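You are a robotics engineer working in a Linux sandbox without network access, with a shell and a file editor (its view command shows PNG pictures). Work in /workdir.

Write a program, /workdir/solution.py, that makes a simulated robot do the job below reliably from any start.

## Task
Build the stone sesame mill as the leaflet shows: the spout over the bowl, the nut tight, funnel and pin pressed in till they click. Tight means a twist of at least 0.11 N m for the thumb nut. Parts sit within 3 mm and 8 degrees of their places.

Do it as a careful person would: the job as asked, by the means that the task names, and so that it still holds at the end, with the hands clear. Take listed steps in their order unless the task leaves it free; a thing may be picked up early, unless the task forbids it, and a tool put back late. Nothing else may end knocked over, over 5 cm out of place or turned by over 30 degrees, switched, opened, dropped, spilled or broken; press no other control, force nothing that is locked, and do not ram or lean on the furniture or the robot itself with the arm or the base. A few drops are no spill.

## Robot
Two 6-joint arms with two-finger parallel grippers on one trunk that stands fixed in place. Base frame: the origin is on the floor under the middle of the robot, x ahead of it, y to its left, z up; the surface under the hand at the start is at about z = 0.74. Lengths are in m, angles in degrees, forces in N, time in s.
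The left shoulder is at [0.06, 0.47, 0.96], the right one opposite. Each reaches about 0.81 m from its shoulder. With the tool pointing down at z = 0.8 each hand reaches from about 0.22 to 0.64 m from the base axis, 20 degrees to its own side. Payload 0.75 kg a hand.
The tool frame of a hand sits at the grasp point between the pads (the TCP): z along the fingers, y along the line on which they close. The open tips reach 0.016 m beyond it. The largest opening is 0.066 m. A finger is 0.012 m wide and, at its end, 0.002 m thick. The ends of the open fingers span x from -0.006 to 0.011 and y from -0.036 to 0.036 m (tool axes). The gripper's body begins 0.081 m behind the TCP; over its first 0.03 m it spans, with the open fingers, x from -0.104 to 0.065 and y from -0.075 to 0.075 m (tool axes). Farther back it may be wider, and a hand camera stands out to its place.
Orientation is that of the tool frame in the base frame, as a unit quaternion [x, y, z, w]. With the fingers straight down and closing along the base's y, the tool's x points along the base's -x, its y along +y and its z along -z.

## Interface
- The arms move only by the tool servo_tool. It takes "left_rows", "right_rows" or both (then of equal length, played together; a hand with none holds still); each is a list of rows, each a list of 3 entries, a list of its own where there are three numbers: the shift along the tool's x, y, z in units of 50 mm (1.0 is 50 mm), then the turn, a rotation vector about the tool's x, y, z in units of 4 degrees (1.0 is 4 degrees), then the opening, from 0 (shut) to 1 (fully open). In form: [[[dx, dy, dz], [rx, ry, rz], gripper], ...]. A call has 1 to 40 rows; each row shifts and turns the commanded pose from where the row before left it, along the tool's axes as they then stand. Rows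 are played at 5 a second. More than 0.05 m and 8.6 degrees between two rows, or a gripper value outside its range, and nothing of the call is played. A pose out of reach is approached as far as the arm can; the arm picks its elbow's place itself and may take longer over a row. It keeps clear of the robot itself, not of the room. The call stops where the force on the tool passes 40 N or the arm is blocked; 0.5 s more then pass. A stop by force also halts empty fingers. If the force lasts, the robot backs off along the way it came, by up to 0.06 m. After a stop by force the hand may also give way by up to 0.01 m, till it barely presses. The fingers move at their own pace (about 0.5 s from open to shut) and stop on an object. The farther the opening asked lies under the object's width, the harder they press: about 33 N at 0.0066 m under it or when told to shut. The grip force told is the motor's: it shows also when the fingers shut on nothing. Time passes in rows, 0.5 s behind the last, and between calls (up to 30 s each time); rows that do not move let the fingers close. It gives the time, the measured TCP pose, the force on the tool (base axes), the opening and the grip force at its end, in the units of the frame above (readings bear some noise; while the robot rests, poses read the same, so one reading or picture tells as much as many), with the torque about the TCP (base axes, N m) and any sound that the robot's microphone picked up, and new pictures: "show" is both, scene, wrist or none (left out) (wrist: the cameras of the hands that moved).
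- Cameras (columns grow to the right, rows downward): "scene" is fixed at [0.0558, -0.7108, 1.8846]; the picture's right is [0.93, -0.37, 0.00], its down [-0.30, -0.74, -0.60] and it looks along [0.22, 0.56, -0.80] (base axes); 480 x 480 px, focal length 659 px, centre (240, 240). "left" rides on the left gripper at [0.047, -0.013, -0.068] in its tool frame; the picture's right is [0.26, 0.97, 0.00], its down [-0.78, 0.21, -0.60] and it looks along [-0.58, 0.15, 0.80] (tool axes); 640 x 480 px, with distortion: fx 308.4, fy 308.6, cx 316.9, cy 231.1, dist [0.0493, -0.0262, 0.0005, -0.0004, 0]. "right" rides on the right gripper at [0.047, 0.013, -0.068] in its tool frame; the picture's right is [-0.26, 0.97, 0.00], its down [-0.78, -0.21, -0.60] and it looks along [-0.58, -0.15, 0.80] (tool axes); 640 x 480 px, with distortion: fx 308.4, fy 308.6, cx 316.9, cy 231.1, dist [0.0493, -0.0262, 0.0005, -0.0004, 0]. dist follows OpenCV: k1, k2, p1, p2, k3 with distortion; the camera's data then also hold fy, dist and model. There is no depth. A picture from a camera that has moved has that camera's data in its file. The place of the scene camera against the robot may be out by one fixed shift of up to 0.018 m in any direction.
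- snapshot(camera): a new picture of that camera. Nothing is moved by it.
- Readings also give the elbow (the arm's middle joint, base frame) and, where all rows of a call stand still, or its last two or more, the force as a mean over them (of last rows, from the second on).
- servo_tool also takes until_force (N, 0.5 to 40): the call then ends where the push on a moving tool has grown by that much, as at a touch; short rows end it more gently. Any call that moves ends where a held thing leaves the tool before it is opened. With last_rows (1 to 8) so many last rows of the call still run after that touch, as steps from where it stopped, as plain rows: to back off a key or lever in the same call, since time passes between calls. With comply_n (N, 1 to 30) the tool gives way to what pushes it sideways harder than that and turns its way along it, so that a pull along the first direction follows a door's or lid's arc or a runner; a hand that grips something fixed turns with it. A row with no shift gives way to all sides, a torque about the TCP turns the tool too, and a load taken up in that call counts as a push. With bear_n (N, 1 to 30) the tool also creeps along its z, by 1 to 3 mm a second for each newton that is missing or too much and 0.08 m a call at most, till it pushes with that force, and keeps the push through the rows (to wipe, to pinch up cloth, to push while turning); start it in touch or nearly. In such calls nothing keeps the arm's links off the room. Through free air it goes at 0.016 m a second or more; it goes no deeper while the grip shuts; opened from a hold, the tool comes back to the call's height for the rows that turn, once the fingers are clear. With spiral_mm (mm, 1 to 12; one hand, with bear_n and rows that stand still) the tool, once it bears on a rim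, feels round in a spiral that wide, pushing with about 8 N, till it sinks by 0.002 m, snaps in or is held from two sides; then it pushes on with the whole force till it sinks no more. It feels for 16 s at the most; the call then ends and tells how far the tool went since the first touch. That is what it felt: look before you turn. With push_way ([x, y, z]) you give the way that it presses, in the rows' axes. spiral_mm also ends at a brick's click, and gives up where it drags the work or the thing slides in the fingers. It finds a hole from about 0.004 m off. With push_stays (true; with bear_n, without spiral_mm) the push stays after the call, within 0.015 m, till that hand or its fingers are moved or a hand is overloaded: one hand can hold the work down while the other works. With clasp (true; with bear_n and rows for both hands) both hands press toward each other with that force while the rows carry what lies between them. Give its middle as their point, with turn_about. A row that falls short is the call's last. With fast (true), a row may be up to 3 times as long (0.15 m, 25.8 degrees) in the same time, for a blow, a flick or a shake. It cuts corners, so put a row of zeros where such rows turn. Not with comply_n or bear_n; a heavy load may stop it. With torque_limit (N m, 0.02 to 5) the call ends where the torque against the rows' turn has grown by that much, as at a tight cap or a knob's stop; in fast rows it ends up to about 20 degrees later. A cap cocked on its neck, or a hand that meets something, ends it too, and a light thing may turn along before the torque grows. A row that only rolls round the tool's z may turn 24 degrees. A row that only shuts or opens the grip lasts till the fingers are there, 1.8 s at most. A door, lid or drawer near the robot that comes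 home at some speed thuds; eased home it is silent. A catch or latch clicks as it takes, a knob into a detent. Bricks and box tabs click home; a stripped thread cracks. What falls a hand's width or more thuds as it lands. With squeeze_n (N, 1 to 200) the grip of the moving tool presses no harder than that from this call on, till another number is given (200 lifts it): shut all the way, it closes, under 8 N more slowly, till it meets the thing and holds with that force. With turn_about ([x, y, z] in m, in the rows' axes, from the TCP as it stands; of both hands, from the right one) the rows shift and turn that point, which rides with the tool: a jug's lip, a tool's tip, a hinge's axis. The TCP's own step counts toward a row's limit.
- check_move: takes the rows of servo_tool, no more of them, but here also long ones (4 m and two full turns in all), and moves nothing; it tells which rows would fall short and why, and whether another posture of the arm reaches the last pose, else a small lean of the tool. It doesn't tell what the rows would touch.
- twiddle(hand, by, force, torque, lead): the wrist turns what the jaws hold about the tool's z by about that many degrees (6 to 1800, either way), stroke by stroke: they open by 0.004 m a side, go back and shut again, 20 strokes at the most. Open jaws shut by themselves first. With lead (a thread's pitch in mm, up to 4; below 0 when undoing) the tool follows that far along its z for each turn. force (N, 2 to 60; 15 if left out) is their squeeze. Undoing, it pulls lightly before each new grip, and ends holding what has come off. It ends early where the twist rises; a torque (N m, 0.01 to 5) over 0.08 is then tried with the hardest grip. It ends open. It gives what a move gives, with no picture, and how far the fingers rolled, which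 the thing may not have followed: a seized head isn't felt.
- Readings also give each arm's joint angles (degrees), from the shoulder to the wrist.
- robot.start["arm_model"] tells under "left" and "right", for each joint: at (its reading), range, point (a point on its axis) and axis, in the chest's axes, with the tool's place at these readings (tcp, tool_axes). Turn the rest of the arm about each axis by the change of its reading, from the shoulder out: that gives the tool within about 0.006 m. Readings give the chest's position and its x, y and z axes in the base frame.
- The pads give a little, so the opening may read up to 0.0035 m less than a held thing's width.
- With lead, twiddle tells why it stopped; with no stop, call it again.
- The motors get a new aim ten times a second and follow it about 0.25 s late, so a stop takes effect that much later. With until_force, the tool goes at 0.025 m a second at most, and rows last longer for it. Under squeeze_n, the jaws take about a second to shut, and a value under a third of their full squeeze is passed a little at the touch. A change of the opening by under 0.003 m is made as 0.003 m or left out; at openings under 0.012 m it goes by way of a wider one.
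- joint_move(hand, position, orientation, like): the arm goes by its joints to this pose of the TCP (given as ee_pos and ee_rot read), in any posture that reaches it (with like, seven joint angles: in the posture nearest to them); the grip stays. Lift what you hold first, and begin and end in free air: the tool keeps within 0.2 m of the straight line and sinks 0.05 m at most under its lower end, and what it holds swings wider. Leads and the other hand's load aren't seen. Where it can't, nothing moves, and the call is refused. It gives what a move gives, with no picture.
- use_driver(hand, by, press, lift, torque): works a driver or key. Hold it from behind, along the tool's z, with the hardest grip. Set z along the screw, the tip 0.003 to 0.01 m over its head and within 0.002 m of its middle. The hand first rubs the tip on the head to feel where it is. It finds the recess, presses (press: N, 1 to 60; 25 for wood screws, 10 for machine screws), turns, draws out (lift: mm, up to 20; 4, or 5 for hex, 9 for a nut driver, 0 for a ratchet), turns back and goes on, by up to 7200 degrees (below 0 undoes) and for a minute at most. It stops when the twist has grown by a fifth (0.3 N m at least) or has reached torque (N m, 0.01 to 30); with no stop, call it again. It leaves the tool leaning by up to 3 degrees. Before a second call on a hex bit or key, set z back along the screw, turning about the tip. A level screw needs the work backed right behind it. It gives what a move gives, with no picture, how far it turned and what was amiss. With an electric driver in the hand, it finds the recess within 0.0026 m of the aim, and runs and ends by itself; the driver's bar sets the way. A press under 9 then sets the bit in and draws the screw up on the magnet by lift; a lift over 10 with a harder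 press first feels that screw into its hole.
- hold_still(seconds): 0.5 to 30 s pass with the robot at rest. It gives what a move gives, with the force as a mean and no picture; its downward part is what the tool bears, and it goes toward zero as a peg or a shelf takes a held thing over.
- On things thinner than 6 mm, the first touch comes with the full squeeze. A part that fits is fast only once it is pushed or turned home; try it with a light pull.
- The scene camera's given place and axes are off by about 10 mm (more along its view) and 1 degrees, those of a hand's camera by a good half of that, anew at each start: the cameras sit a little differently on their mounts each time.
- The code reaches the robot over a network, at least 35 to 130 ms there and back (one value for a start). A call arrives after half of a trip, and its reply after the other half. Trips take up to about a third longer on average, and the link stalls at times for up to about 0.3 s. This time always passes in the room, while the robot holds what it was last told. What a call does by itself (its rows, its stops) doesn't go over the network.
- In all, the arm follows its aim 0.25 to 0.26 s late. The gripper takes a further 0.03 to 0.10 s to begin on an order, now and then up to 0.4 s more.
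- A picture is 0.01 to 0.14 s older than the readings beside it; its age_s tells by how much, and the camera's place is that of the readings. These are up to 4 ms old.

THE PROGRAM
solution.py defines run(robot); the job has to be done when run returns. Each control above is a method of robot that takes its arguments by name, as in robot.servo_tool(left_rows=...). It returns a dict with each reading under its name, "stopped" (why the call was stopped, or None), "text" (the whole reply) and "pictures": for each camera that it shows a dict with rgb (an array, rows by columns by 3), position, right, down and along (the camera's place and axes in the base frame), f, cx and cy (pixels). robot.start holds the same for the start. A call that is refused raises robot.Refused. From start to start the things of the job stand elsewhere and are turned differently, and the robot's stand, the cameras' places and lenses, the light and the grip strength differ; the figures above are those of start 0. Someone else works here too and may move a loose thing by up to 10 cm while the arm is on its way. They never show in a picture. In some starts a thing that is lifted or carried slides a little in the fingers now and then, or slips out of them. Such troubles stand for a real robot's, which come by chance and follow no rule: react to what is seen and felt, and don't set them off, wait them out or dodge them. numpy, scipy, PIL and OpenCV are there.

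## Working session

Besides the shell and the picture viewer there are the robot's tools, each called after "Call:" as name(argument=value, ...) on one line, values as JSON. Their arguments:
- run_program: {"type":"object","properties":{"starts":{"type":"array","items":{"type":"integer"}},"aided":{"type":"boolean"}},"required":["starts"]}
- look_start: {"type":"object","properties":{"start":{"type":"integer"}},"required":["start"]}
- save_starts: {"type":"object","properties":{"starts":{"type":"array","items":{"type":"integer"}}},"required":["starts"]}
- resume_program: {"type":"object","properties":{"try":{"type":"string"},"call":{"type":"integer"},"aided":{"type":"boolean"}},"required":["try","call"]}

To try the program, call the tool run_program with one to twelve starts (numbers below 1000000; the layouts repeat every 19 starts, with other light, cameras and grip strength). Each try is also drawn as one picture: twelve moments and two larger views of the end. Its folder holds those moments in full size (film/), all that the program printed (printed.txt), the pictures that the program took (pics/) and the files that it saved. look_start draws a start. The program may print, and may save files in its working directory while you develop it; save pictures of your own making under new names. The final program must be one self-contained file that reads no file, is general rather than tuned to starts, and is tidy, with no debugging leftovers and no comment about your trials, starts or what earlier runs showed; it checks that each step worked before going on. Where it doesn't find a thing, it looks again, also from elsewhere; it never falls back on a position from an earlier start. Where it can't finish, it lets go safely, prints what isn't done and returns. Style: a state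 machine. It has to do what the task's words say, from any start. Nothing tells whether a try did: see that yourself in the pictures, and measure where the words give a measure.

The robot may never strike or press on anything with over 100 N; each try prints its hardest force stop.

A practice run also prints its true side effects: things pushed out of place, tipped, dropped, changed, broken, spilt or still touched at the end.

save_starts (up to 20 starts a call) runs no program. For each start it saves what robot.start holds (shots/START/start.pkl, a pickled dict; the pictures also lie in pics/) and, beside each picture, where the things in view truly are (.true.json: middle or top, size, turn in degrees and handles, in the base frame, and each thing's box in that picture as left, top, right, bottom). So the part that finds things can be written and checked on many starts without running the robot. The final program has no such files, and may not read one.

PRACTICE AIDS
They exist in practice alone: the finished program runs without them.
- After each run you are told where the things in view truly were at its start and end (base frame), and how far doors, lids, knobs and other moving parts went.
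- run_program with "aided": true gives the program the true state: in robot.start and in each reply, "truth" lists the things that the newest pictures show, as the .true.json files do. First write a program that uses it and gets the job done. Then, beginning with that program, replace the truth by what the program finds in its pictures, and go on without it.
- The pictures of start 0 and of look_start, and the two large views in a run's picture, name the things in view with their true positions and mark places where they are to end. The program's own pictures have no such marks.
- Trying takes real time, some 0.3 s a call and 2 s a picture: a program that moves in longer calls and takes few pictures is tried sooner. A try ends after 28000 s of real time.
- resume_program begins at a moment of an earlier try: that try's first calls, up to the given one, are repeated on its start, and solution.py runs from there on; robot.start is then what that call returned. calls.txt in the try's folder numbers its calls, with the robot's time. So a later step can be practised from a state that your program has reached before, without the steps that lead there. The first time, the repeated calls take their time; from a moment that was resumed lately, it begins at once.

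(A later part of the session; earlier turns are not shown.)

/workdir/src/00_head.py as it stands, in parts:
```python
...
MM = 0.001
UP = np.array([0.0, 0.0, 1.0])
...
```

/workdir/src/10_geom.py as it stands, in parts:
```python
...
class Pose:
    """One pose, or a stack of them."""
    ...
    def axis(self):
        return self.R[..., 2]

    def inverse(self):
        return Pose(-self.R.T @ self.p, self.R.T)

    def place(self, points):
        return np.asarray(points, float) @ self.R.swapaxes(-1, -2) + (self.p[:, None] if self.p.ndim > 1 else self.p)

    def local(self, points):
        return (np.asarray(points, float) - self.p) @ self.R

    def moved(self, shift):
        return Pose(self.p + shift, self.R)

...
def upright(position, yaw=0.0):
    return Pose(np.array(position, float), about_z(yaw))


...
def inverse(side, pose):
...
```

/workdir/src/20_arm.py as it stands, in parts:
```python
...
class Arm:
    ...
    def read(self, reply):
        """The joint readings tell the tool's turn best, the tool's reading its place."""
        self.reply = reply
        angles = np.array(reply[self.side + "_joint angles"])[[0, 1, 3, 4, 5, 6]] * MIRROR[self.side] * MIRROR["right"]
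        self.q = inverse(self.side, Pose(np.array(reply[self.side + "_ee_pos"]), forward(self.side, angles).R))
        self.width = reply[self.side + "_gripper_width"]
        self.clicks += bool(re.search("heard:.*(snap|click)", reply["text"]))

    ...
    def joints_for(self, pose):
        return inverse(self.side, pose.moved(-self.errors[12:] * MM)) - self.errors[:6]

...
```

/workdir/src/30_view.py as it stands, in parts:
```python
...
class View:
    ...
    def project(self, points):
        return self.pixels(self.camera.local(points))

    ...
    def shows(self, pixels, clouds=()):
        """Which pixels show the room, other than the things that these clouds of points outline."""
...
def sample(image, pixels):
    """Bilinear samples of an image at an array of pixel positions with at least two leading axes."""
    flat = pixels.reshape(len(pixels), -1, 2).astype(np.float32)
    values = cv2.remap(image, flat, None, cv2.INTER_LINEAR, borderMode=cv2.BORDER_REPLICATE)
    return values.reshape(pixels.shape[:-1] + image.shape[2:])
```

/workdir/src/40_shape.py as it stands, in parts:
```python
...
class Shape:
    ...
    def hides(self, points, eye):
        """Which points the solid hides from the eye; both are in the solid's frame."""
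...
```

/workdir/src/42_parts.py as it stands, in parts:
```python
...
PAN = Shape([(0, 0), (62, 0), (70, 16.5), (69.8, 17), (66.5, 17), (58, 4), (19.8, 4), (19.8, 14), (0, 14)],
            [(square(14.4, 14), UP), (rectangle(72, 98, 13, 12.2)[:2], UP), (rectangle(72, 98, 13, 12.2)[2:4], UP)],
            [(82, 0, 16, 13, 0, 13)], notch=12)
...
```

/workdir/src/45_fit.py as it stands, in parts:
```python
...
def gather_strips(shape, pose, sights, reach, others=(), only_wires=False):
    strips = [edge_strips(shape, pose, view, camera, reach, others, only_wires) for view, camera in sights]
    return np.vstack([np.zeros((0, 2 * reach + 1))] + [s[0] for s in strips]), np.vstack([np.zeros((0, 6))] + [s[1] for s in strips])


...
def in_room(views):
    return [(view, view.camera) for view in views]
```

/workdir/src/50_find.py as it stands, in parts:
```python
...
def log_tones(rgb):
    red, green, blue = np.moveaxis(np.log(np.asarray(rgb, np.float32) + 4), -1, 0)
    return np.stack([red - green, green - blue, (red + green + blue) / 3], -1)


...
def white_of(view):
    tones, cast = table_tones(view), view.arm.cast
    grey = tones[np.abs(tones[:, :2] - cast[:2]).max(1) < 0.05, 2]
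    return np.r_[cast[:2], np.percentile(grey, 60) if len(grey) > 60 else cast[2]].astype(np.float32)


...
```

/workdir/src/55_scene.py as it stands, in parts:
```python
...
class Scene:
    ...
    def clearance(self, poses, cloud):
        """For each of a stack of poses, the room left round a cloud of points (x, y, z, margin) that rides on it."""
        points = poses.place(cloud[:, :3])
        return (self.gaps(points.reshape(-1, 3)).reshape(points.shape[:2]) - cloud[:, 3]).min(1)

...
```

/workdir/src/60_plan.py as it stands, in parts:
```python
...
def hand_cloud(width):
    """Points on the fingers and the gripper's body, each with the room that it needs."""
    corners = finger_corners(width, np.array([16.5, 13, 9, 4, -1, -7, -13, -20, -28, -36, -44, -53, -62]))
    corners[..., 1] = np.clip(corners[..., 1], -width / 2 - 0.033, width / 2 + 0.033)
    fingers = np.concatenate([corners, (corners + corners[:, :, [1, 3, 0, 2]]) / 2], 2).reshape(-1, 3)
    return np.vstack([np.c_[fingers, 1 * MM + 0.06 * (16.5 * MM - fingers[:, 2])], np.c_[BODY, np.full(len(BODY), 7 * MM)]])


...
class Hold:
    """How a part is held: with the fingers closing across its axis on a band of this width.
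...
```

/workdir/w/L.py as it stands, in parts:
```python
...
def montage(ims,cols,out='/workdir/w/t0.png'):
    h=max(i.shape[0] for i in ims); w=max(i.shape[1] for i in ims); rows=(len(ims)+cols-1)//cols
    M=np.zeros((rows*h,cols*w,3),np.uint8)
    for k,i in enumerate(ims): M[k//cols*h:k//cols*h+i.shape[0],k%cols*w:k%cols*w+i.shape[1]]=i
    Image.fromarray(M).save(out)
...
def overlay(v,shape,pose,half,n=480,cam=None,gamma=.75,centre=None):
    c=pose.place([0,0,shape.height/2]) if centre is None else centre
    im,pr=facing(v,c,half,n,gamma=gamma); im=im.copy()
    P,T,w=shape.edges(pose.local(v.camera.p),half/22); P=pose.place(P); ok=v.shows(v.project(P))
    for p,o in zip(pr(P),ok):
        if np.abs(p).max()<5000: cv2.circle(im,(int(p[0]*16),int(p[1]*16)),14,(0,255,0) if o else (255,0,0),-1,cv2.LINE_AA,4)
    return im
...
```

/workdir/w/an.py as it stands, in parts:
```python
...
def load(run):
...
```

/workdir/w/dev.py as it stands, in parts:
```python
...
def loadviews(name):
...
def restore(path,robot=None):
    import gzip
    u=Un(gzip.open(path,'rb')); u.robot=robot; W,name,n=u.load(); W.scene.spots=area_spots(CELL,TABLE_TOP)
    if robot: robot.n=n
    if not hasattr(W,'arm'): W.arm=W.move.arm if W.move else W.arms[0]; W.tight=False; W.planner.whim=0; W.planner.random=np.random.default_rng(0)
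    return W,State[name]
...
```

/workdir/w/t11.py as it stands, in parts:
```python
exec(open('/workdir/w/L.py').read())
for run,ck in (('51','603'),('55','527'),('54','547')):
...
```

View /workdir/runs/033_start54/film.png

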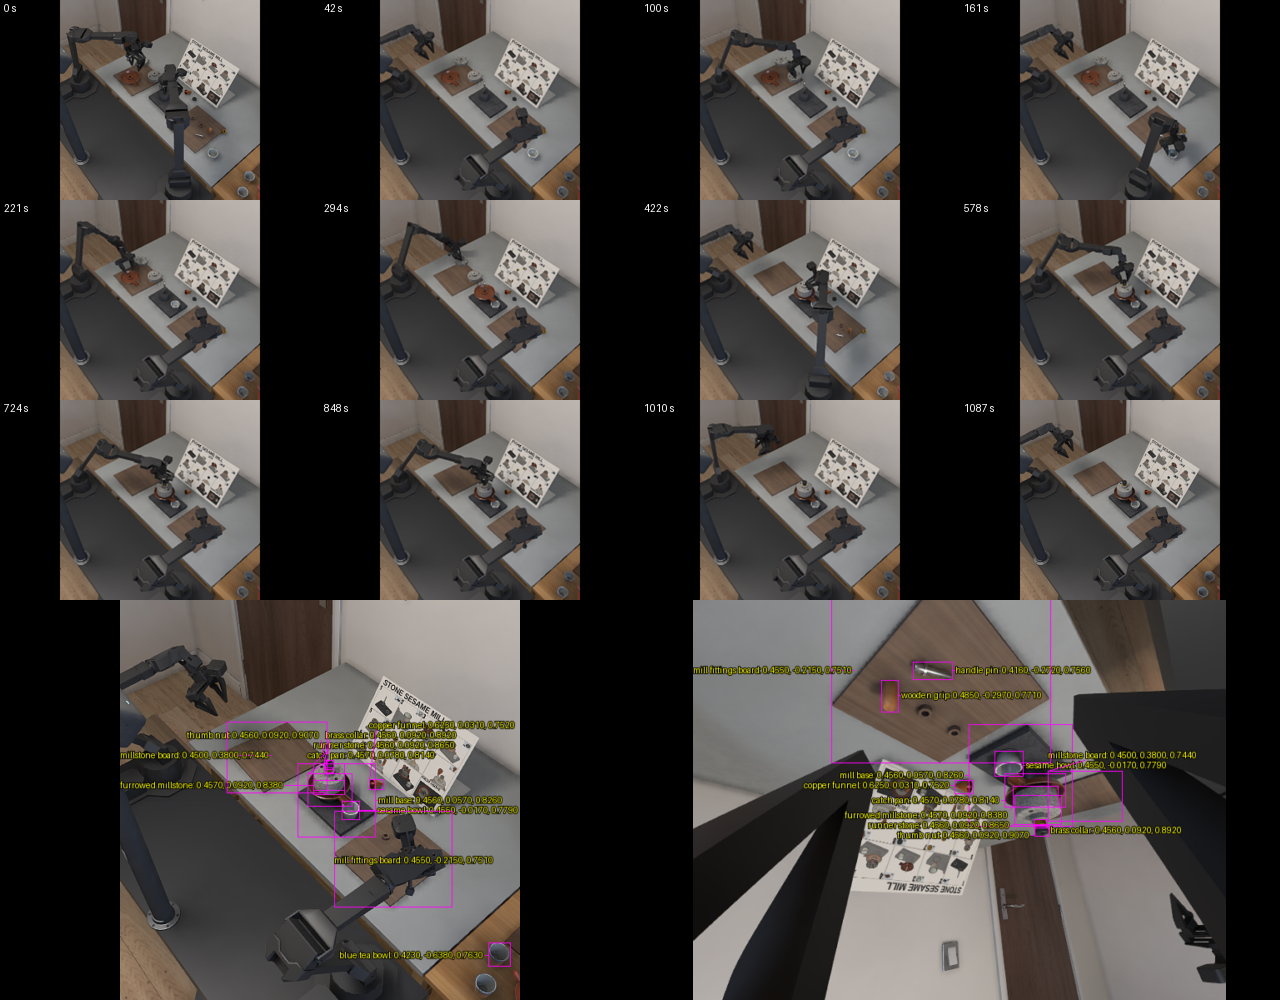

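```bash
cd /workdir; export OMP_NUM_THREADS=1; cat src/20_arm.py; cat src/42_parts.py; python - <<'E'
import pickle,glob
f=sorted(glob.glob('/workdir/shots/*/start.pkl'))[0]
d=pickle.load(open(f,'rb'))
for j in d['arm_model']['left']['joints'] if 'joints' in d['arm_model']['left'] else d['arm_model']['left'].items(): print(j)
E
```

```text
# ---------------------------------------------------------------- one arm

FULL_OPENING = 0.066
CAMERA_PLACE = {"left": np.array([0.0475, -0.0126, -0.0678]), "right": np.array([0.0475, 0.0126, -0.0678])}
MIRROR = {"left": np.ones(6), "right": np.array([-1, 1, 1, -1, 1, -1])}
STIFFNESS = np.array([43.0, 265.0, 227.0, 42.0, 37.0, 10.4])  # N m per radian
FRICTION = np.array([0.13, 0.65, 0.28, 0.12, 0.12, 0.10])  # how far a joint trails its aim


def camera_axes(picture):
    axes = np.array([picture["right"], picture["down"], picture["along"]]).T
    return Rotation.from_matrix(axes).as_matrix()


class Arm:
    """Moves one arm in true coordinates, making up for its soft joints and their friction.

    `errors` holds six joint offsets, the camera's shift (mm) and turn on its mount, and the shoulder's
    shift (mm). `q` is the joint vector read and `goal` the one wanted; `aim` is the one commanded,
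    which lies beyond it by the `sag` learnt so far and by the friction on each joint's `way`.
    """

    def __init__(self, robot, side):
        self.robot, self.side = robot, side
        self.errors, self.sag, self.way = np.zeros(15), np.zeros(6), np.zeros(6)
        self.opening, self.load, self.clicks, self.adrift, self.cast = FULL_OPENING, 0.0, 0, True, None
        self.read(robot.start)
        self.aim = self.goal = self.q
        picture, tool = robot.start["pictures"][side], forward(side, self.q)
        self.mount = Pose(CAMERA_PLACE[side], tool.R.T @ camera_axes(picture))
        self.picture_shift = picture["position"] - tool.place(self.mount.p)

    def read(self, reply):
        """The joint readings tell the tool's turn best, the tool's reading its place."""
        self.reply = reply
        angles = np.array(reply[self.side + "_joint angles"])[[0, 1, 3, 4, 5, 6]] * MIRROR[self.side] * MIRROR["right"]
        self.q = inverse(self.side, Pose(np.array(reply[self.side + "_ee_pos"]), forward(self.side, angles).R))
        self.width = reply[self.side + "_gripper_width"]
        self.clicks += bool(re.search("heard:.*(snap|click)", reply["text"]))

    def tool_at(self, q, errors=None):
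        errors = self.errors if errors is None else errors
        return forward(self.side, q + errors[:6]).moved(errors[12:] * MM)

    def camera_mount(self, errors=None):
        errors = self.errors if errors is None else errors
        return Pose(self.mount.p + errors[6:9] * MM, turn(errors[9:12]) @ self.mount.R)

    def joints_for(self, pose):
        return inverse(self.side, pose.moved(-self.errors[12:] * MM)) - self.errors[:6]

    @property
    def pose(self):
        return self.tool_at(self.q)

    @property
    def lag(self):
        """How far the tool is from where it is wanted."""
        return self.pose.p - self.tool_at(self.goal).p

    def snapshot(self):
        return View(self, self.robot.snapshot(camera=self.side)["pictures"][self.side])

    def between(self, start, end):
        """Joint vectors on the straight way in joint space, close enough together to be rows."""
        for count in itertools.count(1):
            postures = np.linspace(start, end, count + 1)
            poses = forward(self.side, postures)
            turns = turn_of(poses.R[:-1].swapaxes(1, 2) @ poses.R[1:])
            if np.linalg.norm(np.diff(poses.p, axis=0), axis=1).max() < 0.048 and np.linalg.norm(turns, axis=1).max() < 8.3:
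                return list(postures[1:])

    def send(self, aims, **options):
        poses = [forward(self.side, q) for q in [self.aim] + aims]
        steps = [a.inverse() @ b for a, b in zip(poses, poses[1:])]
        rows = [[(s.p / 0.05).tolist(), (turn_of(s.R) / 4).tolist(), self.opening / FULL_OPENING] for s in steps]
        self.read(self.robot.servo_tool(**{self.side + "_rows": rows}, **options))
        self.aim = self.q if self.reply["stopped"] else aims[-1]

    def play(self, aims, **options):
        """Sends joint aims as rows. Where they lead out of reach, the arm goes back the way it came."""
        aims = [q for start, end in zip([self.aim] + aims, aims) for q in self.between(start, end)]
        for first in range(0, len(aims), 40):
            start, batch = self.aim, aims[first:first + 40]
            self.send(batch, **options)
            reason = self.reply["stopped"]
            if not reason and "out of reach" in self.reply["text"]:
                reason = "out of reach"
                self.send(batch[-2::-1] + [start])
            if reason:
                self.goal, self.adrift = self.q, True
                self.learn(1.0)
                raise Stopped(f"the {self.side} arm was stopped: {reason}")

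    def give(self, q, push=0.0, twist=0.0):
        """How far the joints yield while the tool bears its load, pushes down (N) and twists about the vertical (N m)."""
        return np.degrees(jacobian(self.side, q) @ [0, 0, self.load - push, 0, 0, twist] / STIFFNESS)

    def follow(self, postures, rest=1, push=0.0, twist=0.0, **options):
        """Leads the joints through the postures, then rests for some rows."""
        aims, last = [], self.goal
        for q in postures:
            moving = np.abs(q - last) > 0.035
            self.way, last = np.where(moving, np.sign(q - last), self.way), np.where(moving, q, last)
            aims.append(q + self.sag + self.way * FRICTION + self.give(q, push, twist))
        self.goal = postures[-1]
        self.play(aims + aims[-1:] * rest, **options)

    def learn(self, share=0.8):
        """Takes a share of what the joints miss their goal by as sag; only true in free air."""
        self.sag += share * (self.aim - self.q - self.way * FRICTION - self.give(self.goal) - self.sag)

    def glide(self, pose, step=0.008, **options):
        """Moves the tool on a straight line."""
        start = self.tool_at(self.goal)
        count = int(max(np.linalg.norm(pose.p - start.p) / step, np.linalg.norm(turn_of(pose.R @ start.R.T)) / 4)) + 1
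        self.follow([self.joints_for(start.toward(pose, (k + 1) / count)) for k in range(count)], **options)

    def relax(self, pose):
        """Aims at a pose close to the present one without reversing the joints' friction."""
        self.goal = self.joints_for(pose)
        self.follow([self.goal])

    def come_down(self, pose, tolerance):
        """Lowers the tool to a pose in free air. Joints at rest stick, so the aim is corrected on the way."""
        for attempt in range(4):
            if attempt:
                self.glide(pose.moved(0.026 * UP), rest=0)
            for height in (0.014, 0.0):
                self.glide(pose.moved(height * UP), step=0.004)
                self.learn(0.55)
                st(self, 'down %.0f' % (height * 1e3))  # DEV
            if np.hypot(*self.lag[:2]) < tolerance * (1 + attempt / 4) and abs(self.lag[2]) < (1.5 + attempt / 2) * MM:
                return

    def grip(self, opening, squeeze=200.0):
        self.opening = float(np.clip(opening, 0.0, FULL_OPENING))
        self.play([self.aim] * 4, squeeze_n=squeeze)

    def anchor(self):
        """Makes the commanded pose known again after a stop has changed it."""
        pose, self.adrift = forward(self.side, self.aim), False
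        with suppress(self.robot.Refused):
            self.read(self.robot.joint_move(hand=self.side, position=pose.p.tolist(),
                                            orientation=Rotation.from_matrix(pose.R).as_quat().tolist()))
            self.sag = np.zeros(6)


# ---------------------------------------------------------------- the mill's parts

def square(side, height):
    return rectangle(-side / 2, side / 2, side / 2, height)


def board(length, width, posts=()):
    """A board with round posts on it, each given by x, y, radius and top."""
    return Shape([], [(rectangle(-length / 2, length / 2, width / 2, 7.5), UP)]
                 + [(ring(radius, top, x) + [0, y, 0], UP) for x, y, radius, top in posts],
                 [(0, 0, length / 2, width / 2, 0, 8)] + [(x, y, 0, 0, radius, top) for x, y, radius, top in posts])


FITTINGS_BOARD = board(250, 270, [(-62, 32, 12, 18), (-62, 32, 6.2, 18), (12, 32, 12, 18), (12, 32, 6.2, 18),
                                  (82, 32, 4.5, 22)])
STONE_BOARD = board(260, 270)
BASE = Shape([(0, 22), (37, 22), (33, 64.5), (31.5, 66), (6, 66), (6, 152), (4, 154), (4, 171), (3, 172), (0, 172)],
             [(rectangle(-79.5, 149.5, 74.5, 21), UP), (ring(26, 24, 110), UP)]
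             + [([(x, y, 66), (x, y, 104)], (x, y, 0)) for x in (-7, 7) for y in (-7, 7)],
             [(35, 0, 115, 75, 0, 22), (0, 0, 7, 7, 0, 104)])
BOWL = Shape([(0, 0), (21.7, 0), (29, 33.6), (28.8, 34), (26, 34), (19.5, 3), (0, 3)])
PAN = Shape([(0, 0), (62, 0), (70, 16.5), (69.8, 17), (66.5, 17), (58, 4), (19.8, 4), (19.8, 14), (0, 14)],
            [(square(14.4, 14), UP), (rectangle(72, 98, 13, 12.2)[:2], UP), (rectangle(72, 98, 13, 12.2)[2:4], UP)],
            [(82, 0, 16, 13, 0, 13)], notch=12)
BED = Shape([(0, 0), (49.7, 0), (49.7, 23), (48.7, 24), (15.1, 24), (15.1, 35.4), (14.5, 36), (0, 36)],
            [(square(14.8, 36), UP)])
RUNNER = Shape([(6.4, 0), (50, 0), (50, 26.4), (48.3, 28.1), (20, 28.1), (20, 41.4), (19.4, 42), (6.4, 42)],
               [(ring(6.2, 28.1, x, 12), UP) for x in (-36, 36)])
# The runner's two holes look alike. The dark flecks on its top tell them apart: x is toward the hole for the pin.
FLECKS = np.array([(x, y, 28.1) for x, y in [
    (20, -24), (10, 34), (28, -12), (-12, -26), (29, 22), (29, 13), (1, 30), (8, 24), (2, 38), (-4, -30), (18, 15),
    (-32, 18), (22, 26), (-26, -24), (-11, -38), (36, 13), (-22, 8), (-8, 22), (-14, 30), (-26, -7)]]) * MM
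COLLAR = Shape([(6.5, 0), (12.6, 0), (13, 0.4), (13, 11.6), (12.6, 12), (6.5, 12)])
NUT = Shape([(4.3, 0), (9, 0), (9, 4.2), (14, 4.2), (15, 5.2), (15, 14.8), (13.8, 16), (4.3, 16)])
FUNNEL = Shape([(0, 0), (4.4, 0), (5.65, 2.5), (5.65, 11.8), (8.7, 11.8), (8.7, 13.4), (16.55, 31.4), (16.7, 43.7), (0, 43.7)],
               [(ring(15.6, 43.7), UP)])
PIN = Shape([(0, 0), (4.6, 0), (5.8, 1.5), (5.8, 12), (9, 12), (9, 16), (5, 16), (5, 53), (3, 56), (0, 56)])
GRIP = Shape([(0, 0), (9.7, 0), (11.2, 21), (11, 41.8), (7.8, 46), (0, 46)])


@dataclass(frozen=True, eq=False)
class Kind:
    """What is known of a thing beforehand.

    `tone` is the mean and spread of its log red/green, green/blue and brightness against the table's;
    its axis rests at one of `tilts` on flat ground and about one of `props` where it leans on something;
    `period` is the turn that leaves it looking alike.
    """
    name: str
    shape: Shape
    tone: tuple
    tilts: tuple = (0,)
    props: tuple = ()
    period: int = 0

    @property
    def small(self):
        return self.shape.extent < 0.025


TABLE_TOP = 0.74
TABLE_TONE = ((0.0, 0.0, -0.05), (0.03, 0.03, 0.25))
WOOD_TONE = ((0.18, 0.14, -0.42), (0.04, 0.04, 0.2))
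STONE_TONE = ((0.03, 0.03, -0.2), (0.025, 0.025, 0.3))

base = Kind("base", BASE, ((0.01, -0.04, -0.68), (0.03, 0.03, 0.25)), period=360)
fittings_board = Kind("fittings board", FITTINGS_BOARD, WOOD_TONE, period=360)
stone_board = Kind("millstone board", STONE_BOARD, WOOD_TONE, period=180)
bowl = Kind("bowl", BOWL, ((-0.02, 0.02, -0.05), (0.03, 0.03, 0.4)), (0,), (16,))
pan = Kind("catch pan", PAN, ((0.43, 0.23, -0.65), (0.11, 0.11, 0.4)), (0,), (5,), 360)
bed = Kind("furrowed stone", BED, STONE_TONE, (0,), (7,), 90)
runner = Kind("runner stone", RUNNER, STONE_TONE, (0,), (7,), 360)
collar = Kind("brass collar", COLLAR, ((0.27, 0.9, -0.75), (0.1, 0.3, 0.5)), (0, 90), (25, 48))
nut = Kind("thumb nut", NUT, ((0.0, -0.03, -0.8), (0.035, 0.035, 0.35)), (0, 180), (22, 45, 90))
funnel = Kind("funnel", FUNNEL, ((0.57, 0.58, -0.85), (0.22, 0.2, 0.65)), (71, 0, 180), (55, 71))
pin = Kind("handle pin", PIN, ((0.06, 0.04, -0.3), (0.05, 0.05, 0.5)), (96, 0), (80, 96))
grip = Kind("wooden grip", GRIP, ((0.38, 0.41, -0.4), (0.055, 0.08, 0.35)), (0, 90), (80,))

FIXED = (base, fittings_board, stone_board)
LOOSE = (pan, runner, bed, bowl, funnel, grip, collar, nut, pin)


('at', [41.86, 12.24, 0.0, 81.87, -0.01, 86.8, 41.65])
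('range', [[-175.0, 175.0], [-104.0, 70.0], [0.0, 0.0], [2.0, 178.0], [-175.0, 175.0], [-105.0, 126.0], [-175.0, 175.0]])
('point', [[0.06, 0.47, -0.048], [0.06, 0.47, 0.0], [0.06, 0.47, 0.0], [0.1507, 0.3887, 0.2806], [0.2993, 0.2556, 0.2662], [0.3736, 0.1891, 0.2591], [0.3724, 0.1902, 0.1543]])
('axis', [[0.0, 0.0, -1.0], [0.6673, 0.7448, 0.0], [0.0, 0.0, 0.0], [0.6673, 0.7448, 0.0], [-0.7429, 0.6656, 0.0716], [0.6673, 0.7448, 0.0001], [0.0118, -0.0107, 0.9999]])
('slides', [False, False, False, False, False, False, False])
('tcp', [0.3713, 0.1912, 0.0594])
('tool_axes', [[-0.9999, 0.0028, 0.011], [0.0029, 0.9999, 0.0107], [-0.011, 0.0107, -0.9999]])
```

```bash
cd /workdir; export OMP_NUM_THREADS=1; cat > w/t12.py <<'E'
exec(open('/workdir/w/L.py').read())
W,s=restore(f'runs/033_start54/ck/547_PLAN_funnel.pkl'); P=W.planner; kind=funnel; S=W.scene
pose=S.poses[kind]; LE=tuple(range(-110,111,4)); hold=Hold(0.0334, ((38, 9), (38, 12.5),(41,12.5)), LE, 20); tools=pose@hold.grasps
rise=P.rise(kind,pose); print('rise',rise)
bare=copy.copy(S); bare.poses={k:p for k,p in S.poses.items() if k not in W.built}
wide=hand_cloud(hold.opening)
for arm in W.arms:
    low,high=arm.joints_for(tools),arm.joints_for(tools.moved(rise*UP))
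    q=np.minimum(low,high); ok=np.flatnonzero((q[:,2]>5)&(q[:,4]>4)&(np.abs(low[:,[3,5]]).max(1)<172)&(low[:,1]<100)); print(arm.side,len(ok))
    if not len(ok): continue
    c=S.clearance(tools[ok],wide); c2=bare.clearance(tools[ok],wide)
    for name,cc in (('built',c),('bare',c2)):
        good=ok[cc>0]; print(' ',name,len(good))
        for j in sorted(good,key=lambda j:-min(q[j,2]-17,q[j,4]-14))[:8]:
            print('     lean',LE[j//36%len(LE)],'spot',j//36//len(LE),'head',j%36*10,low[j].round(0),high[j].round(0),'room %.1f'%(1e3*cc[list(ok).index(j)]),tools[j].axis.round(2))
E
python w/t12.py
```

```text
rise 0.034
left 2017
  built 0
  bare 40
     lean -34 spot 1 head 190 [-41.  76.  36.  17.  32. -42.] [-41.  72.  36.  16.  35. -41.] room 1.8 [ 0.55 -0.28 -0.79]
     lean -42 spot 2 head 210 [-36.  75.  37. -16.  32. -25.] [-36.  71.  37. -15.  35. -27.] room 1.3 [ 0.39 -0.48 -0.79]
     lean -38 spot 1 head 200 [-39.  76.  35.   1.  32. -35.] [-39.  72.  36.   1.  35. -35.] room 3.4 [ 0.47 -0.37 -0.8 ]
     lean -42 spot 1 head 210 [-36.  76.  35. -16.  33. -26.] [-36.  72.  36. -15.  36. -27.] room 0.4 [ 0.39 -0.48 -0.79]
     lean -30 spot 0 head 180 [-43.  77.  35.  32.  33. -48.] [-43.  73.  36.  30.  36. -46.] room 0.7 [ 0.63 -0.2  -0.75]
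     lean -34 spot 2 head 190 [-41.  75.  37.  18.  32. -43.] [-41.  71.  38.  17.  35. -41.] room 3.3 [ 0.55 -0.28 -0.79]
     lean -38 spot 2 head 200 [-39.  75.  37.   1.  32. -35.] [-39.  71.  38.   1.  35. -35.] room 4.3 [ 0.47 -0.37 -0.8 ]
     lean -34 spot 0 head 190 [-41.  77.  34.  17.  33. -42.] [-41.  73.  35.  16.  36. -41.] room 0.5 [ 0.55 -0.28 -0.79]
right 445
  built 0
  bare 0
```

```bash
cd /workdir; export OMP_NUM_THREADS=1; cat w/t5.py; cat > w/t13.py <<'E'
exec(open('/workdir/w/L.py').read())
import os
ims=[]
for d in sorted(glob.glob('runs/033_start*')+glob.glob('runs/030_start*')):
    if not os.path.exists(d+'/v.pkl'): continue
    arms,V,D=loadviews(d+'/v.pkl')
    K=[(Pose(*p),[V[i] for i in idx]) for n,p,idx in D['keep'] if n=='catch pan']
    if not K: continue
    for tag,(pose,vs) in (('first',K[0]),('last',K[-1])):
        out=[]
        for a in (0,90,180,270):
            p=pose@upright([0,0,0],a)
            c,_=gather_strips(PAN,p,in_room(vs),6,(),only_wires=True)
            # colour on the spout
            pts=p.place(np.array([(x,y,8) for x in (78,85,92) for y in (-6,0,6)])*MM); ch=[]
            for v in vs:
                px=v.project(pts); ok=v.shows(px); t=log_tones(sample(v.rgb,px[None])[0])-white_of(v)
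                ch+=list((t[:,0])[ok])
            out.append('%.1f/%d red %.2f(%d)'%(np.minimum(c[:,5:8].max(1),25).sum()/(len(c)+5),len(c),np.median(ch) if ch else np.nan,len(ch)))
        print(d[5:],tag,out)
        if d.endswith('53'): ims+=[overlay(v,PAN,pose,.12,400) for v in vs]
montage(ims,4)
E
python w/t13.py
```

```text
exec(open('/workdir/w/L.py').read())
# usage: run kind first count
run,name,first,count=sys.argv[1],sys.argv[2],int(sys.argv[3]),int(sys.argv[4]); half=float(sys.argv[5]) if len(sys.argv)>5 else .05
arms,V,D=loadviews(f'runs/{run}/v.pkl'); kind=KINDS[name]
K=[k for k in D['keep'] if k[0]==name]; print(len(K))
ims=[]
for n in (range(first,min(first+count,len(K))) if len(sys.argv)<7 else eval(sys.argv[6])):
    k=K[n]
    for j in k[2][:2]:
        im=overlay(V[j],kind.shape,Pose(*k[1]),half,330); cv2.putText(im,str(n),(5,20),0,.7,(255,255,0),2); ims.append(im)
montage(ims[:15],5)
030_start38 first ['16.5/53 red 0.45(13)', '10.2/58 red 0.20(18)', '10.9/53 red 0.21(14)', '12.1/47 red 0.01(9)']
030_start38 last ['7.2/47 red 0.50(12)', '4.7/50 red 0.14(9)', '4.9/56 red 0.16(18)', '4.0/56 red 0.02(17)']
030_start39 first ['17.9/54 red 0.54(14)', '14.6/44 red -0.01(11)', '14.1/46 red 0.13(9)', '11.9/57 red 0.18(17)']
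030_start39 last ['11.4/51 red 0.08(10)', '5.5/57 red 0.03(18)', '4.4/58 red 0.05(18)', '4.4/59 red -0.02(18)']
030_start40 first ['17.8/56 red 0.41(18)', '10.9/60 red 0.20(18)', '11.3/58 red 0.21(18)', '12.0/54 red 0.01(14)']
030_start40 last ['10.0/51 red 0.17(12)', '5.0/56 red 0.02(18)', '4.7/56 red 0.03(17)', '4.7/57 red -0.01(15)']
030_start41 first ['19.5/53 red 0.39(18)', '12.2/60 red 0.21(18)', '12.8/57 red 0.21(18)', '13.9/51 red 0.08(12)']
030_start41 last ['11.2/44 red 0.12(9)', '7.5/55 red 0.01(18)', '5.9/56 red 0.01(15)', '7.3/45 red -0.00(6)']
030_start42 first ['12.5/60 red 0.39(18)', '8.6/59 red 0.23(18)', '8.6/58 red -0.00(18)', '9.5/53 red 0.18(13)']
030_start42 last ['9.9/57 red 0.33(18)', '5.0/56 red 0.09(18)', '3.5/59 red 0.01(18)', '3.5/60 red 0.00(18)']
030_start43 first ['17.2/60 red 0.41(18)', '11.3/56 red 0.18(18)', '11.3/56 red 0.20(16)', '11.6/54 red 0.00(15)']
030_start43 last ['10.5/52 red 0.62(14)', '5.9/57 red 0.24(18)', '4.8/57 red 0.08(18)', '3.3/60 red 0.00(18)']
030_start44 first ['17.6/49 red 0.33(11)', '11.7/52 red 0.19(11)', '10.4/60 red 0.20(18)', '10.4/60 red 0.03(18)']
030_start44 last ['11.5/58 red 0.34(18)', '4.9/56 red 0.03(17)', '5.3/50 red -0.02(11)', '5.8/51 red 0.15(11)']
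030_start45 first ['16.8/60 red 0.40(18)', '10.7/60 red 0.19(18)', '11.0/59 red 0.23(18)', '12.0/52 red 0.01(12)']
030_start45 last ['9.0/51 red 0.20(12)', '4.6/57 red 0.02(18)', '4.3/58 red 0.06(18)', '4.4/55 red -0.01(15)']
030_start46 first ['18.9/53 red 0.39(9)', '12.1/56 red 0.20(16)', '13.6/49 red 0.21(12)', '14.9/44 red 0.00(9)']
030_start46 last ['9.8/50 red 0.51(13)', '5.6/44 red 0.27(9)', '5.3/55 red 0.02(17)', '4.7/53 red 0.03(12)']
030_start47 first ['17.6/60 red 0.43(18)', '11.0/60 red 0.21(18)', '11.7/55 red 0.22(17)', '12.5/51 red 0.01(11)']
030_start47 last ['8.5/44 red 0.09(9)', '5.6/56 red 0.01(17)', '4.7/56 red 0.02(15)', '5.3/46 red -0.01(9)']
030_start48 first ['18.6/53 red 0.41(18)', '11.4/60 red 0.19(18)', '12.8/52 red 0.17(16)', '13.6/48 red 0.00(11)']
030_start48 last ['10.4/45 red 0.54(12)', '8.5/44 red 0.11(9)', '7.3/54 red 0.02(17)', '6.2/53 red 0.02(13)']
030_start49 first ['19.0/53 red 0.53(13)', '15.1/43 red 0.00(9)', '13.4/50 red 0.15(9)', '12.5/54 red 0.19(15)']
030_start49 last ['6.8/43 red 0.53(7)', '6.5/46 red 0.33(9)', '4.6/58 red 0.01(18)', '4.3/54 red 0.02(12)']
033_start50 first ['17.2/48 red 0.46(9)', '10.4/57 red 0.21(18)', '10.2/59 red 0.22(18)', '10.3/57 red 0.01(18)']
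033_start50 last ['8.2/51 red 0.35(17)', '6.6/58 red 0.01(18)', '4.0/59 red 0.06(18)', '4.0/58 red -0.01(15)']
033_start51 first ['18.5/53 red 0.47(16)', '11.4/60 red 0.22(18)', '12.3/55 red 0.22(17)', '12.2/55 red 0.01(17)']
033_start51 last ['9.4/49 red 0.09(9)', '5.8/48 red 0.10(12)', '4.6/59 red 0.02(18)', '5.0/48 red -0.01(12)']
033_start53 first ['19.1/32 red nan(0)', '14.2/46 red -0.00(9)', '11.7/57 red 0.18(15)', '16.0/47 red 0.51(9)']
033_start53 last ['7.6/44 red 0.11(9)', '5.5/56 red 0.02(18)', '5.1/49 red 0.02(12)', '6.3/42 red 0.37(3)']
033_start54 first ['14.8/52 red 0.47(10)', '8.5/60 red 0.21(18)', '8.8/58 red 0.21(18)', '8.9/57 red 0.01(18)']
033_start54 last ['6.2/51 red 0.10(10)', '4.9/53 red 0.02(16)', '3.2/57 red 0.01(18)', '3.3/57 red -0.01(15)']
033_start55 first ['19.4/53 red 0.48(16)', '11.7/60 red 0.21(18)', '12.1/58 red 0.21(18)', '12.3/56 red -0.00(17)']
033_start55 last ['9.4/58 red 0.44(17)', '6.2/51 red 0.20(17)', '5.4/56 red 0.05(18)', '5.0/57 red 0.02(18)']
033_start57 first ['19.2/53 red 0.43(16)', '11.8/57 red 0.19(18)', '12.0/56 red 0.20(17)', '13.6/48 red 0.00(9)']
033_start57 last ['9.7/55 red 0.42(15)', '7.3/49 red 0.29(9)', '5.6/56 red 0.12(18)', '4.8/56 red 0.01(16)']
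033_start58 first ['19.4/51 red 0.52(12)', '15.6/42 red 0.01(1)', '14.6/46 red 0.16(9)', '12.4/55 red 0.20(14)']
033_start58 last ['10.2/44 red 0.18(9)', '5.3/56 red 0.02(18)', '4.4/55 red 0.02(18)', '4.4/54 red -0.01(12)']
033_start59 first ['14.5/54 red 0.42(18)', '9.2/60 red 0.20(18)', '9.7/57 red 0.20(17)', '9.6/57 red 0.01(17)']
033_start59 last ['6.5/51 red 0.28(15)', '3.5/55 red 0.03(17)', '3.2/57 red 0.03(18)', '3.2/59 red -0.01(18)']
033_start60 first ['15.4/60 red 0.47(18)', '9.4/60 red 0.20(18)', '10.5/53 red 0.20(15)', '10.4/53 red 0.00(13)']
033_start60 last ['6.0/42 red 0.12(9)', '5.8/47 red 0.03(15)', '4.1/55 red 0.01(18)', '5.7/46 red 0.00(12)']
033_start62 first ['17.6/58 red 0.45(18)', '11.2/58 red 0.20(18)', '11.5/56 red 0.20(16)', '12.6/50 red 0.01(11)']
033_start62 last ['11.0/52 red 0.38(17)', '5.0/57 red 0.12(18)', '4.0/57 red 0.03(17)', '3.4/59 red 0.01(18)']
```

View /workdir/w/t0.png

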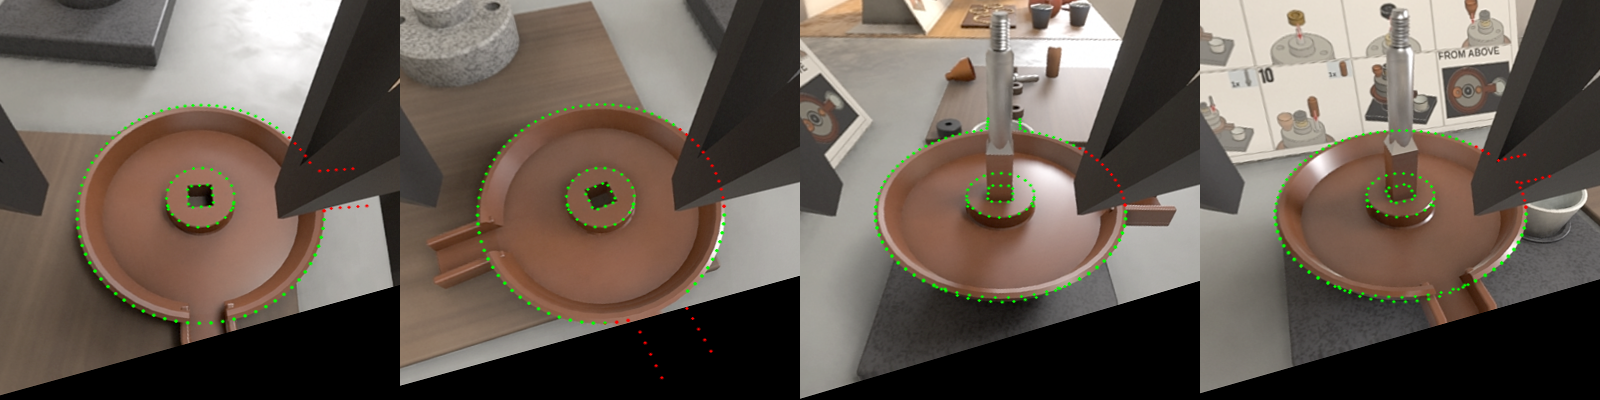

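```bash
cd /workdir; export OMP_NUM_THREADS=1; sed -n 1,108p src/40_shape.py | grep -n "def \|class "; cat > w/t13.py <<'E'
exec(open('/workdir/w/L.py').read())
import os
SPOUT=np.array([[(x,y,z) for x in (76,82,88,94) for y,z in row] for row in (((-12,10),(-5,4),(5,4),(12,10)),((-30,10),(-24,4),(24,4),(30,10)))])*MM
def spout_glow(pose,sights):
    gains=[]
    for view,camera in sights:
        pixels=view.pixels((camera.inverse()@pose).place(SPOUT)); red=log_tones(sample(view.rgb,pixels))[...,0]
        shown=view.shows(pixels).all(0)&~PAN.hides(SPOUT[1]+[0,0,.0],pose.local(camera.p))
        gains+=list(np.clip(red[0]-red[1],-.15,.15)[shown]-0.03)
    return np.sum(gains),len(gains)
for d in sorted(glob.glob('runs/033_start*')+glob.glob('runs/030_start*')):
    if not os.path.exists(d+'/v.pkl'): continue
    arms,V,D=loadviews(d+'/v.pkl')
    K=[(Pose(*p),[V[i] for i in idx]) for n,p,idx in D['keep'] if n=='catch pan']
    if not K: continue
    print(d[5:],*[[('%.2f/%d'%spout_glow(pose@upright([0,0,0],a),in_room(vs))) for a in (0,90,180,270)] for pose,vs in (K[0],K[-1])])
E
python w/t13.py
```

```text
3:def ring(radius, height, x=0.0, count=24):
8:def rectangle(x0, x1, half_width, height):
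13:def pieces(starts, ends, spacing):
21:class Shape:
31:    def __init__(self, outline, wires=(), blocks=(), notch=0.0):
48:    def gap(self, points):
58:    def hides(self, points, eye):
71:    def edges(self, eye, spacing):
101:    def points(self):
030_start38 ['2.64/22', '-0.34/27', '-0.76/22', '-0.41/13'] ['1.44/12', '0.04/18', '0.12/23', '-0.54/25']
030_start39 ['2.62/23', '-0.47/13', '0.09/14', '-0.25/27'] ['0.97/15', '0.29/25', '-0.34/28', '-0.88/30']
030_start40 ['2.63/22', '0.02/25', '-0.53/28', '-0.57/18'] ['0.53/19', '-0.03/24', '-0.40/25', '-0.76/25']
030_start41 ['1.84/16', '-0.09/28', '-0.48/26', '-0.50/15'] ['0.05/11', '-0.35/27', '-0.57/22', '-0.26/13']
030_start42 ['2.42/21', '-0.67/32', '-0.77/26', '0.08/22'] ['1.73/16', '-0.11/23', '-0.71/32', '-0.83/31']
030_start43 ['2.28/19', '-0.36/23', '-0.46/26', '-0.60/24'] ['2.37/22', '0.59/20', '-0.98/26', '-0.72/31']
030_start44 ['1.44/12', '-0.29/14', '-0.16/22', '-0.62/30'] ['2.10/26', '-0.34/25', '-0.45/14', '0.28/19']
030_start45 ['1.90/16', '-0.23/26', '-0.55/27', '-0.66/20'] ['1.06/19', '-0.10/26', '-0.25/28', '-0.76/20']
030_start46 ['2.16/18', '-0.18/26', '-0.46/18', '-0.25/8'] ['1.92/16', '0.02/11', '-0.31/21', '-0.50/19']
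030_start47 ['2.40/20', '-0.11/25', '-0.56/24', '-0.49/14'] ['-0.64/11', '0.11/25', '-0.31/21', '-0.26/14']
030_start48 ['2.16/18', '-0.26/29', '-0.50/23', '-0.41/12'] ['1.44/12', '-0.13/11', '-0.00/22', '-0.34/20']
030_start49 ['2.28/19', '-0.20/8', '0.10/16', '-0.23/25'] ['1.08/9', '0.78/12', '-0.21/25', '-0.59/22']
033_start50 ['1.87/16', '0.08/22', '-0.49/31', '-0.75/22'] ['0.84/19', '-0.07/26', '-0.10/28', '-0.94/28']
033_start51 ['2.27/20', '-0.08/29', '-0.64/25', '-0.44/19'] ['0.64/18', '0.34/16', '-0.49/25', '-0.39/14']
033_start53 ['0.00/0', '-0.02/14', '-0.64/28', '1.92/16'] ['-0.32/12', '-0.37/26', '-0.50/16', '1.08/9']
033_start54 ['2.09/18', '-0.13/22', '-0.39/29', '-0.63/22'] ['0.67/19', '-0.11/23', '-0.52/25', '-0.75/23']
033_start55 ['2.52/23', '-0.12/28', '-0.74/30', '-0.65/21'] ['3.24/27', '0.24/19', '-0.31/24', '-0.46/27']
033_start57 ['2.55/22', '-0.31/25', '-0.79/25', '-0.45/15'] ['2.52/21', '0.00/18', '-0.05/24', '-0.62/25']
033_start58 ['2.12/18', '-0.16/6', '0.08/14', '-0.24/25'] ['1.11/12', '0.19/24', '-0.37/22', '-0.63/21']
033_start59 ['2.75/23', '0.17/25', '-0.45/30', '-0.78/24'] ['0.73/19', '-0.06/25', '-0.44/27', '-0.86/29']
033_start60 ['1.92/16', '-0.08/25', '-0.48/22', '-0.58/18'] ['-0.27/12', '-0.11/21', '-0.90/25', '-0.56/17']
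033_start62 ['2.16/18', '-0.07/25', '-0.50/25', '-0.46/18'] ['1.53/17', '0.28/25', '-0.36/26', '-0.79/26']
```

```bash
cd /workdir; for s in 50 51 53 54 55 57 58 59 60 62; do echo "== $s"; awk '/^LOWER bowl/{f=1} /^LOCATE catch/{f=0} f{print}' runs/033_start$s/log.txt | grep -E 'refit bowl|TRUTH|TROUBLE|on seat|  h |^VERIFY' | cut -c1-150; done 2>&1 | head -90
```

```text
== 50
VERIFY bowl n 85 t 216
   refit bowl sup 0.58 n 292 moved [ 1.1  0.2 -0.4] [ 0.1 -0.2  0. ]
   TRUTH base [0.477, 0.052, 0.826] -89.0 0 | sesame bowl [109.   2.  39.] yaw 14 tilt 0
== 51
VERIFY bowl n 89 t 244
   refit bowl sup 0.52 n 318 moved [-2.4 -1.5  0.9] [-1.2  3.4  0. ]
   TRUTH base [0.498, 0.057, 0.826] -86.0 0 | sesame bowl [111.  -2.  40.] yaw 128 tilt 4
TROUBLE the bowl isn't in its place
   on seat sup 0.52 [-2.4 -1.9  1.2] tilt 3.8
   refit bowl sup 0.53 n 194 moved [-0.1 -0.3  0.1] [-0.1  0.3  0. ]
   refit bowl sup 0.51 n 528 moved [-0.  -0.1 -0. ] [-0.1  0.1  0.1]
   refit bowl sup 0.48 n 764 moved [-0.  -0.2  0.1] [-0.2  0.1  0.2]
VERIFY bowl n 182 t 398
   refit bowl sup 0.55 n 348 moved [-1.3 -1.5 -0.7] [ 0.3 -0.3 -0. ]
   TRUTH base [0.498, 0.057, 0.826] -86.0 0 | sesame bowl [111.  -2.  39.] yaw 118 tilt 0
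== 53
VERIFY bowl n 93 t 264
   refit bowl sup 0.43 n 317 moved [-0.1  0.1 -0. ] [0.2 0.  0. ]
   TRUTH base [0.496, -0.047, 0.826] -89.0 0 | sesame bowl [109.  -0.  39.] yaw -34 tilt 0
== 54
VERIFY bowl n 86 t 235
   refit bowl sup 0.42 n 373 moved [ 0.9  1.1 -0.4] [ 0.4 -0.2 -0. ]
   TRUTH base [0.456, 0.057, 0.826] -91.0 0 | sesame bowl [109.   0.  39.] yaw 81 tilt 0
== 55
VERIFY bowl n 84 t 224
   refit bowl sup 0.63 n 343 moved [-0.2 -0.6 -1. ] [ 0.1 -0.3  0. ]
   TRUTH base [0.449, 0.056, 0.826] 169.0 0 | sesame bowl [110.   1.  39.] yaw 112 tilt 0
== 57
VERIFY bowl n 87 t 239
   refit bowl sup 0.44 n 314 moved [-0.8 -1.  -0.8] [ 0.3 -0.5 -0. ]
   TRUTH base [0.434, 0.054, 0.826] 173.0 0 | sesame bowl [111.   1.  39.] yaw -32 tilt 0
== 58
VERIFY bowl n 85 t 239
   refit bowl sup 0.59 n 362 moved [-2.9  0.3  1.4] [ 1.8  4.  -0. ]
   TRUTH base [0.512, -0.094, 0.826] -96.0 0 | sesame bowl [111.  -2.  41.] yaw -6 tilt 4
TROUBLE the bowl isn't in its place
   on seat sup 0.58 [-2.7  0.3  1.2] tilt 4.2
   refit bowl sup 0.64 n 196 moved [ 0.1 -0.1  0.1] [-0.2  0.1  0.1]
   refit bowl sup 0.61 n 547 moved [ 0.1  0.  -0. ] [0. 0. 0.]
   refit bowl sup 0.60 n 755 moved [ 0. -0.  0.] [ 0.   0.1 -0. ]
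VERIFY bowl n 172 t 388
   refit bowl sup 0.62 n 352 moved [ 0.   0.3 -0.3] [ 0.1 -0.   0. ]
   TRUTH base [0.512, -0.094, 0.826] -96.0 0 | sesame bowl [109.  -0.  39.] yaw 46 tilt 0
== 59
VERIFY bowl n 91 t 247
   refit bowl sup 0.57 n 345 moved [-3.  -0.1  1.2] [1.9 3.6 0. ]
   TRUTH base [0.523, 0.019, 0.826] -94.0 0 | sesame bowl [111.  -2.  40.] yaw -42 tilt 4
TROUBLE the bowl isn't in its place
   on seat sup 0.56 [-3.4 -0.7  1.4] tilt 4.0
   refit bowl sup 0.63 n 199 moved [-0.1  0.  -0. ] [-0.1  0.2  0.1]
   refit bowl sup 0.58 n 530 moved [-0.1  0.   0. ] [-0.   0.1  0.1]
   refit bowl sup 0.53 n 779 moved [-0.1  0.1 -0.1] [ 0.1  0.1 -0. ]
VERIFY bowl n 178 t 388
   refit bowl sup 0.57 n 328 moved [-0.1  0.8 -0.4] [ 0.1  0.  -0. ]
   TRUTH base [0.523, 0.019, 0.826] -94.0 0 | sesame bowl [109.   0.  39.] yaw -36 tilt 0
== 60
VERIFY bowl n 85 t 235
   refit bowl sup 0.61 n 324 moved [ 0.1 -0.2 -0.5] [ 0.2 -0.2  0. ]
   TRUTH base [0.42, 0.008, 0.826] -89.0 0 | sesame bowl [110.  -0.  39.] yaw 135 tilt 0
== 62
VERIFY bowl n 84 t 230
   refit bowl sup 0.46 n 292 moved [-0.8 -1.2 -0.4] [ 0.5 -0.1  0. ]
   TRUTH base [0.499, 0.062, 0.826] -113.0 0 | sesame bowl [110.  -1.  39.] yaw 76 tilt 0
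```

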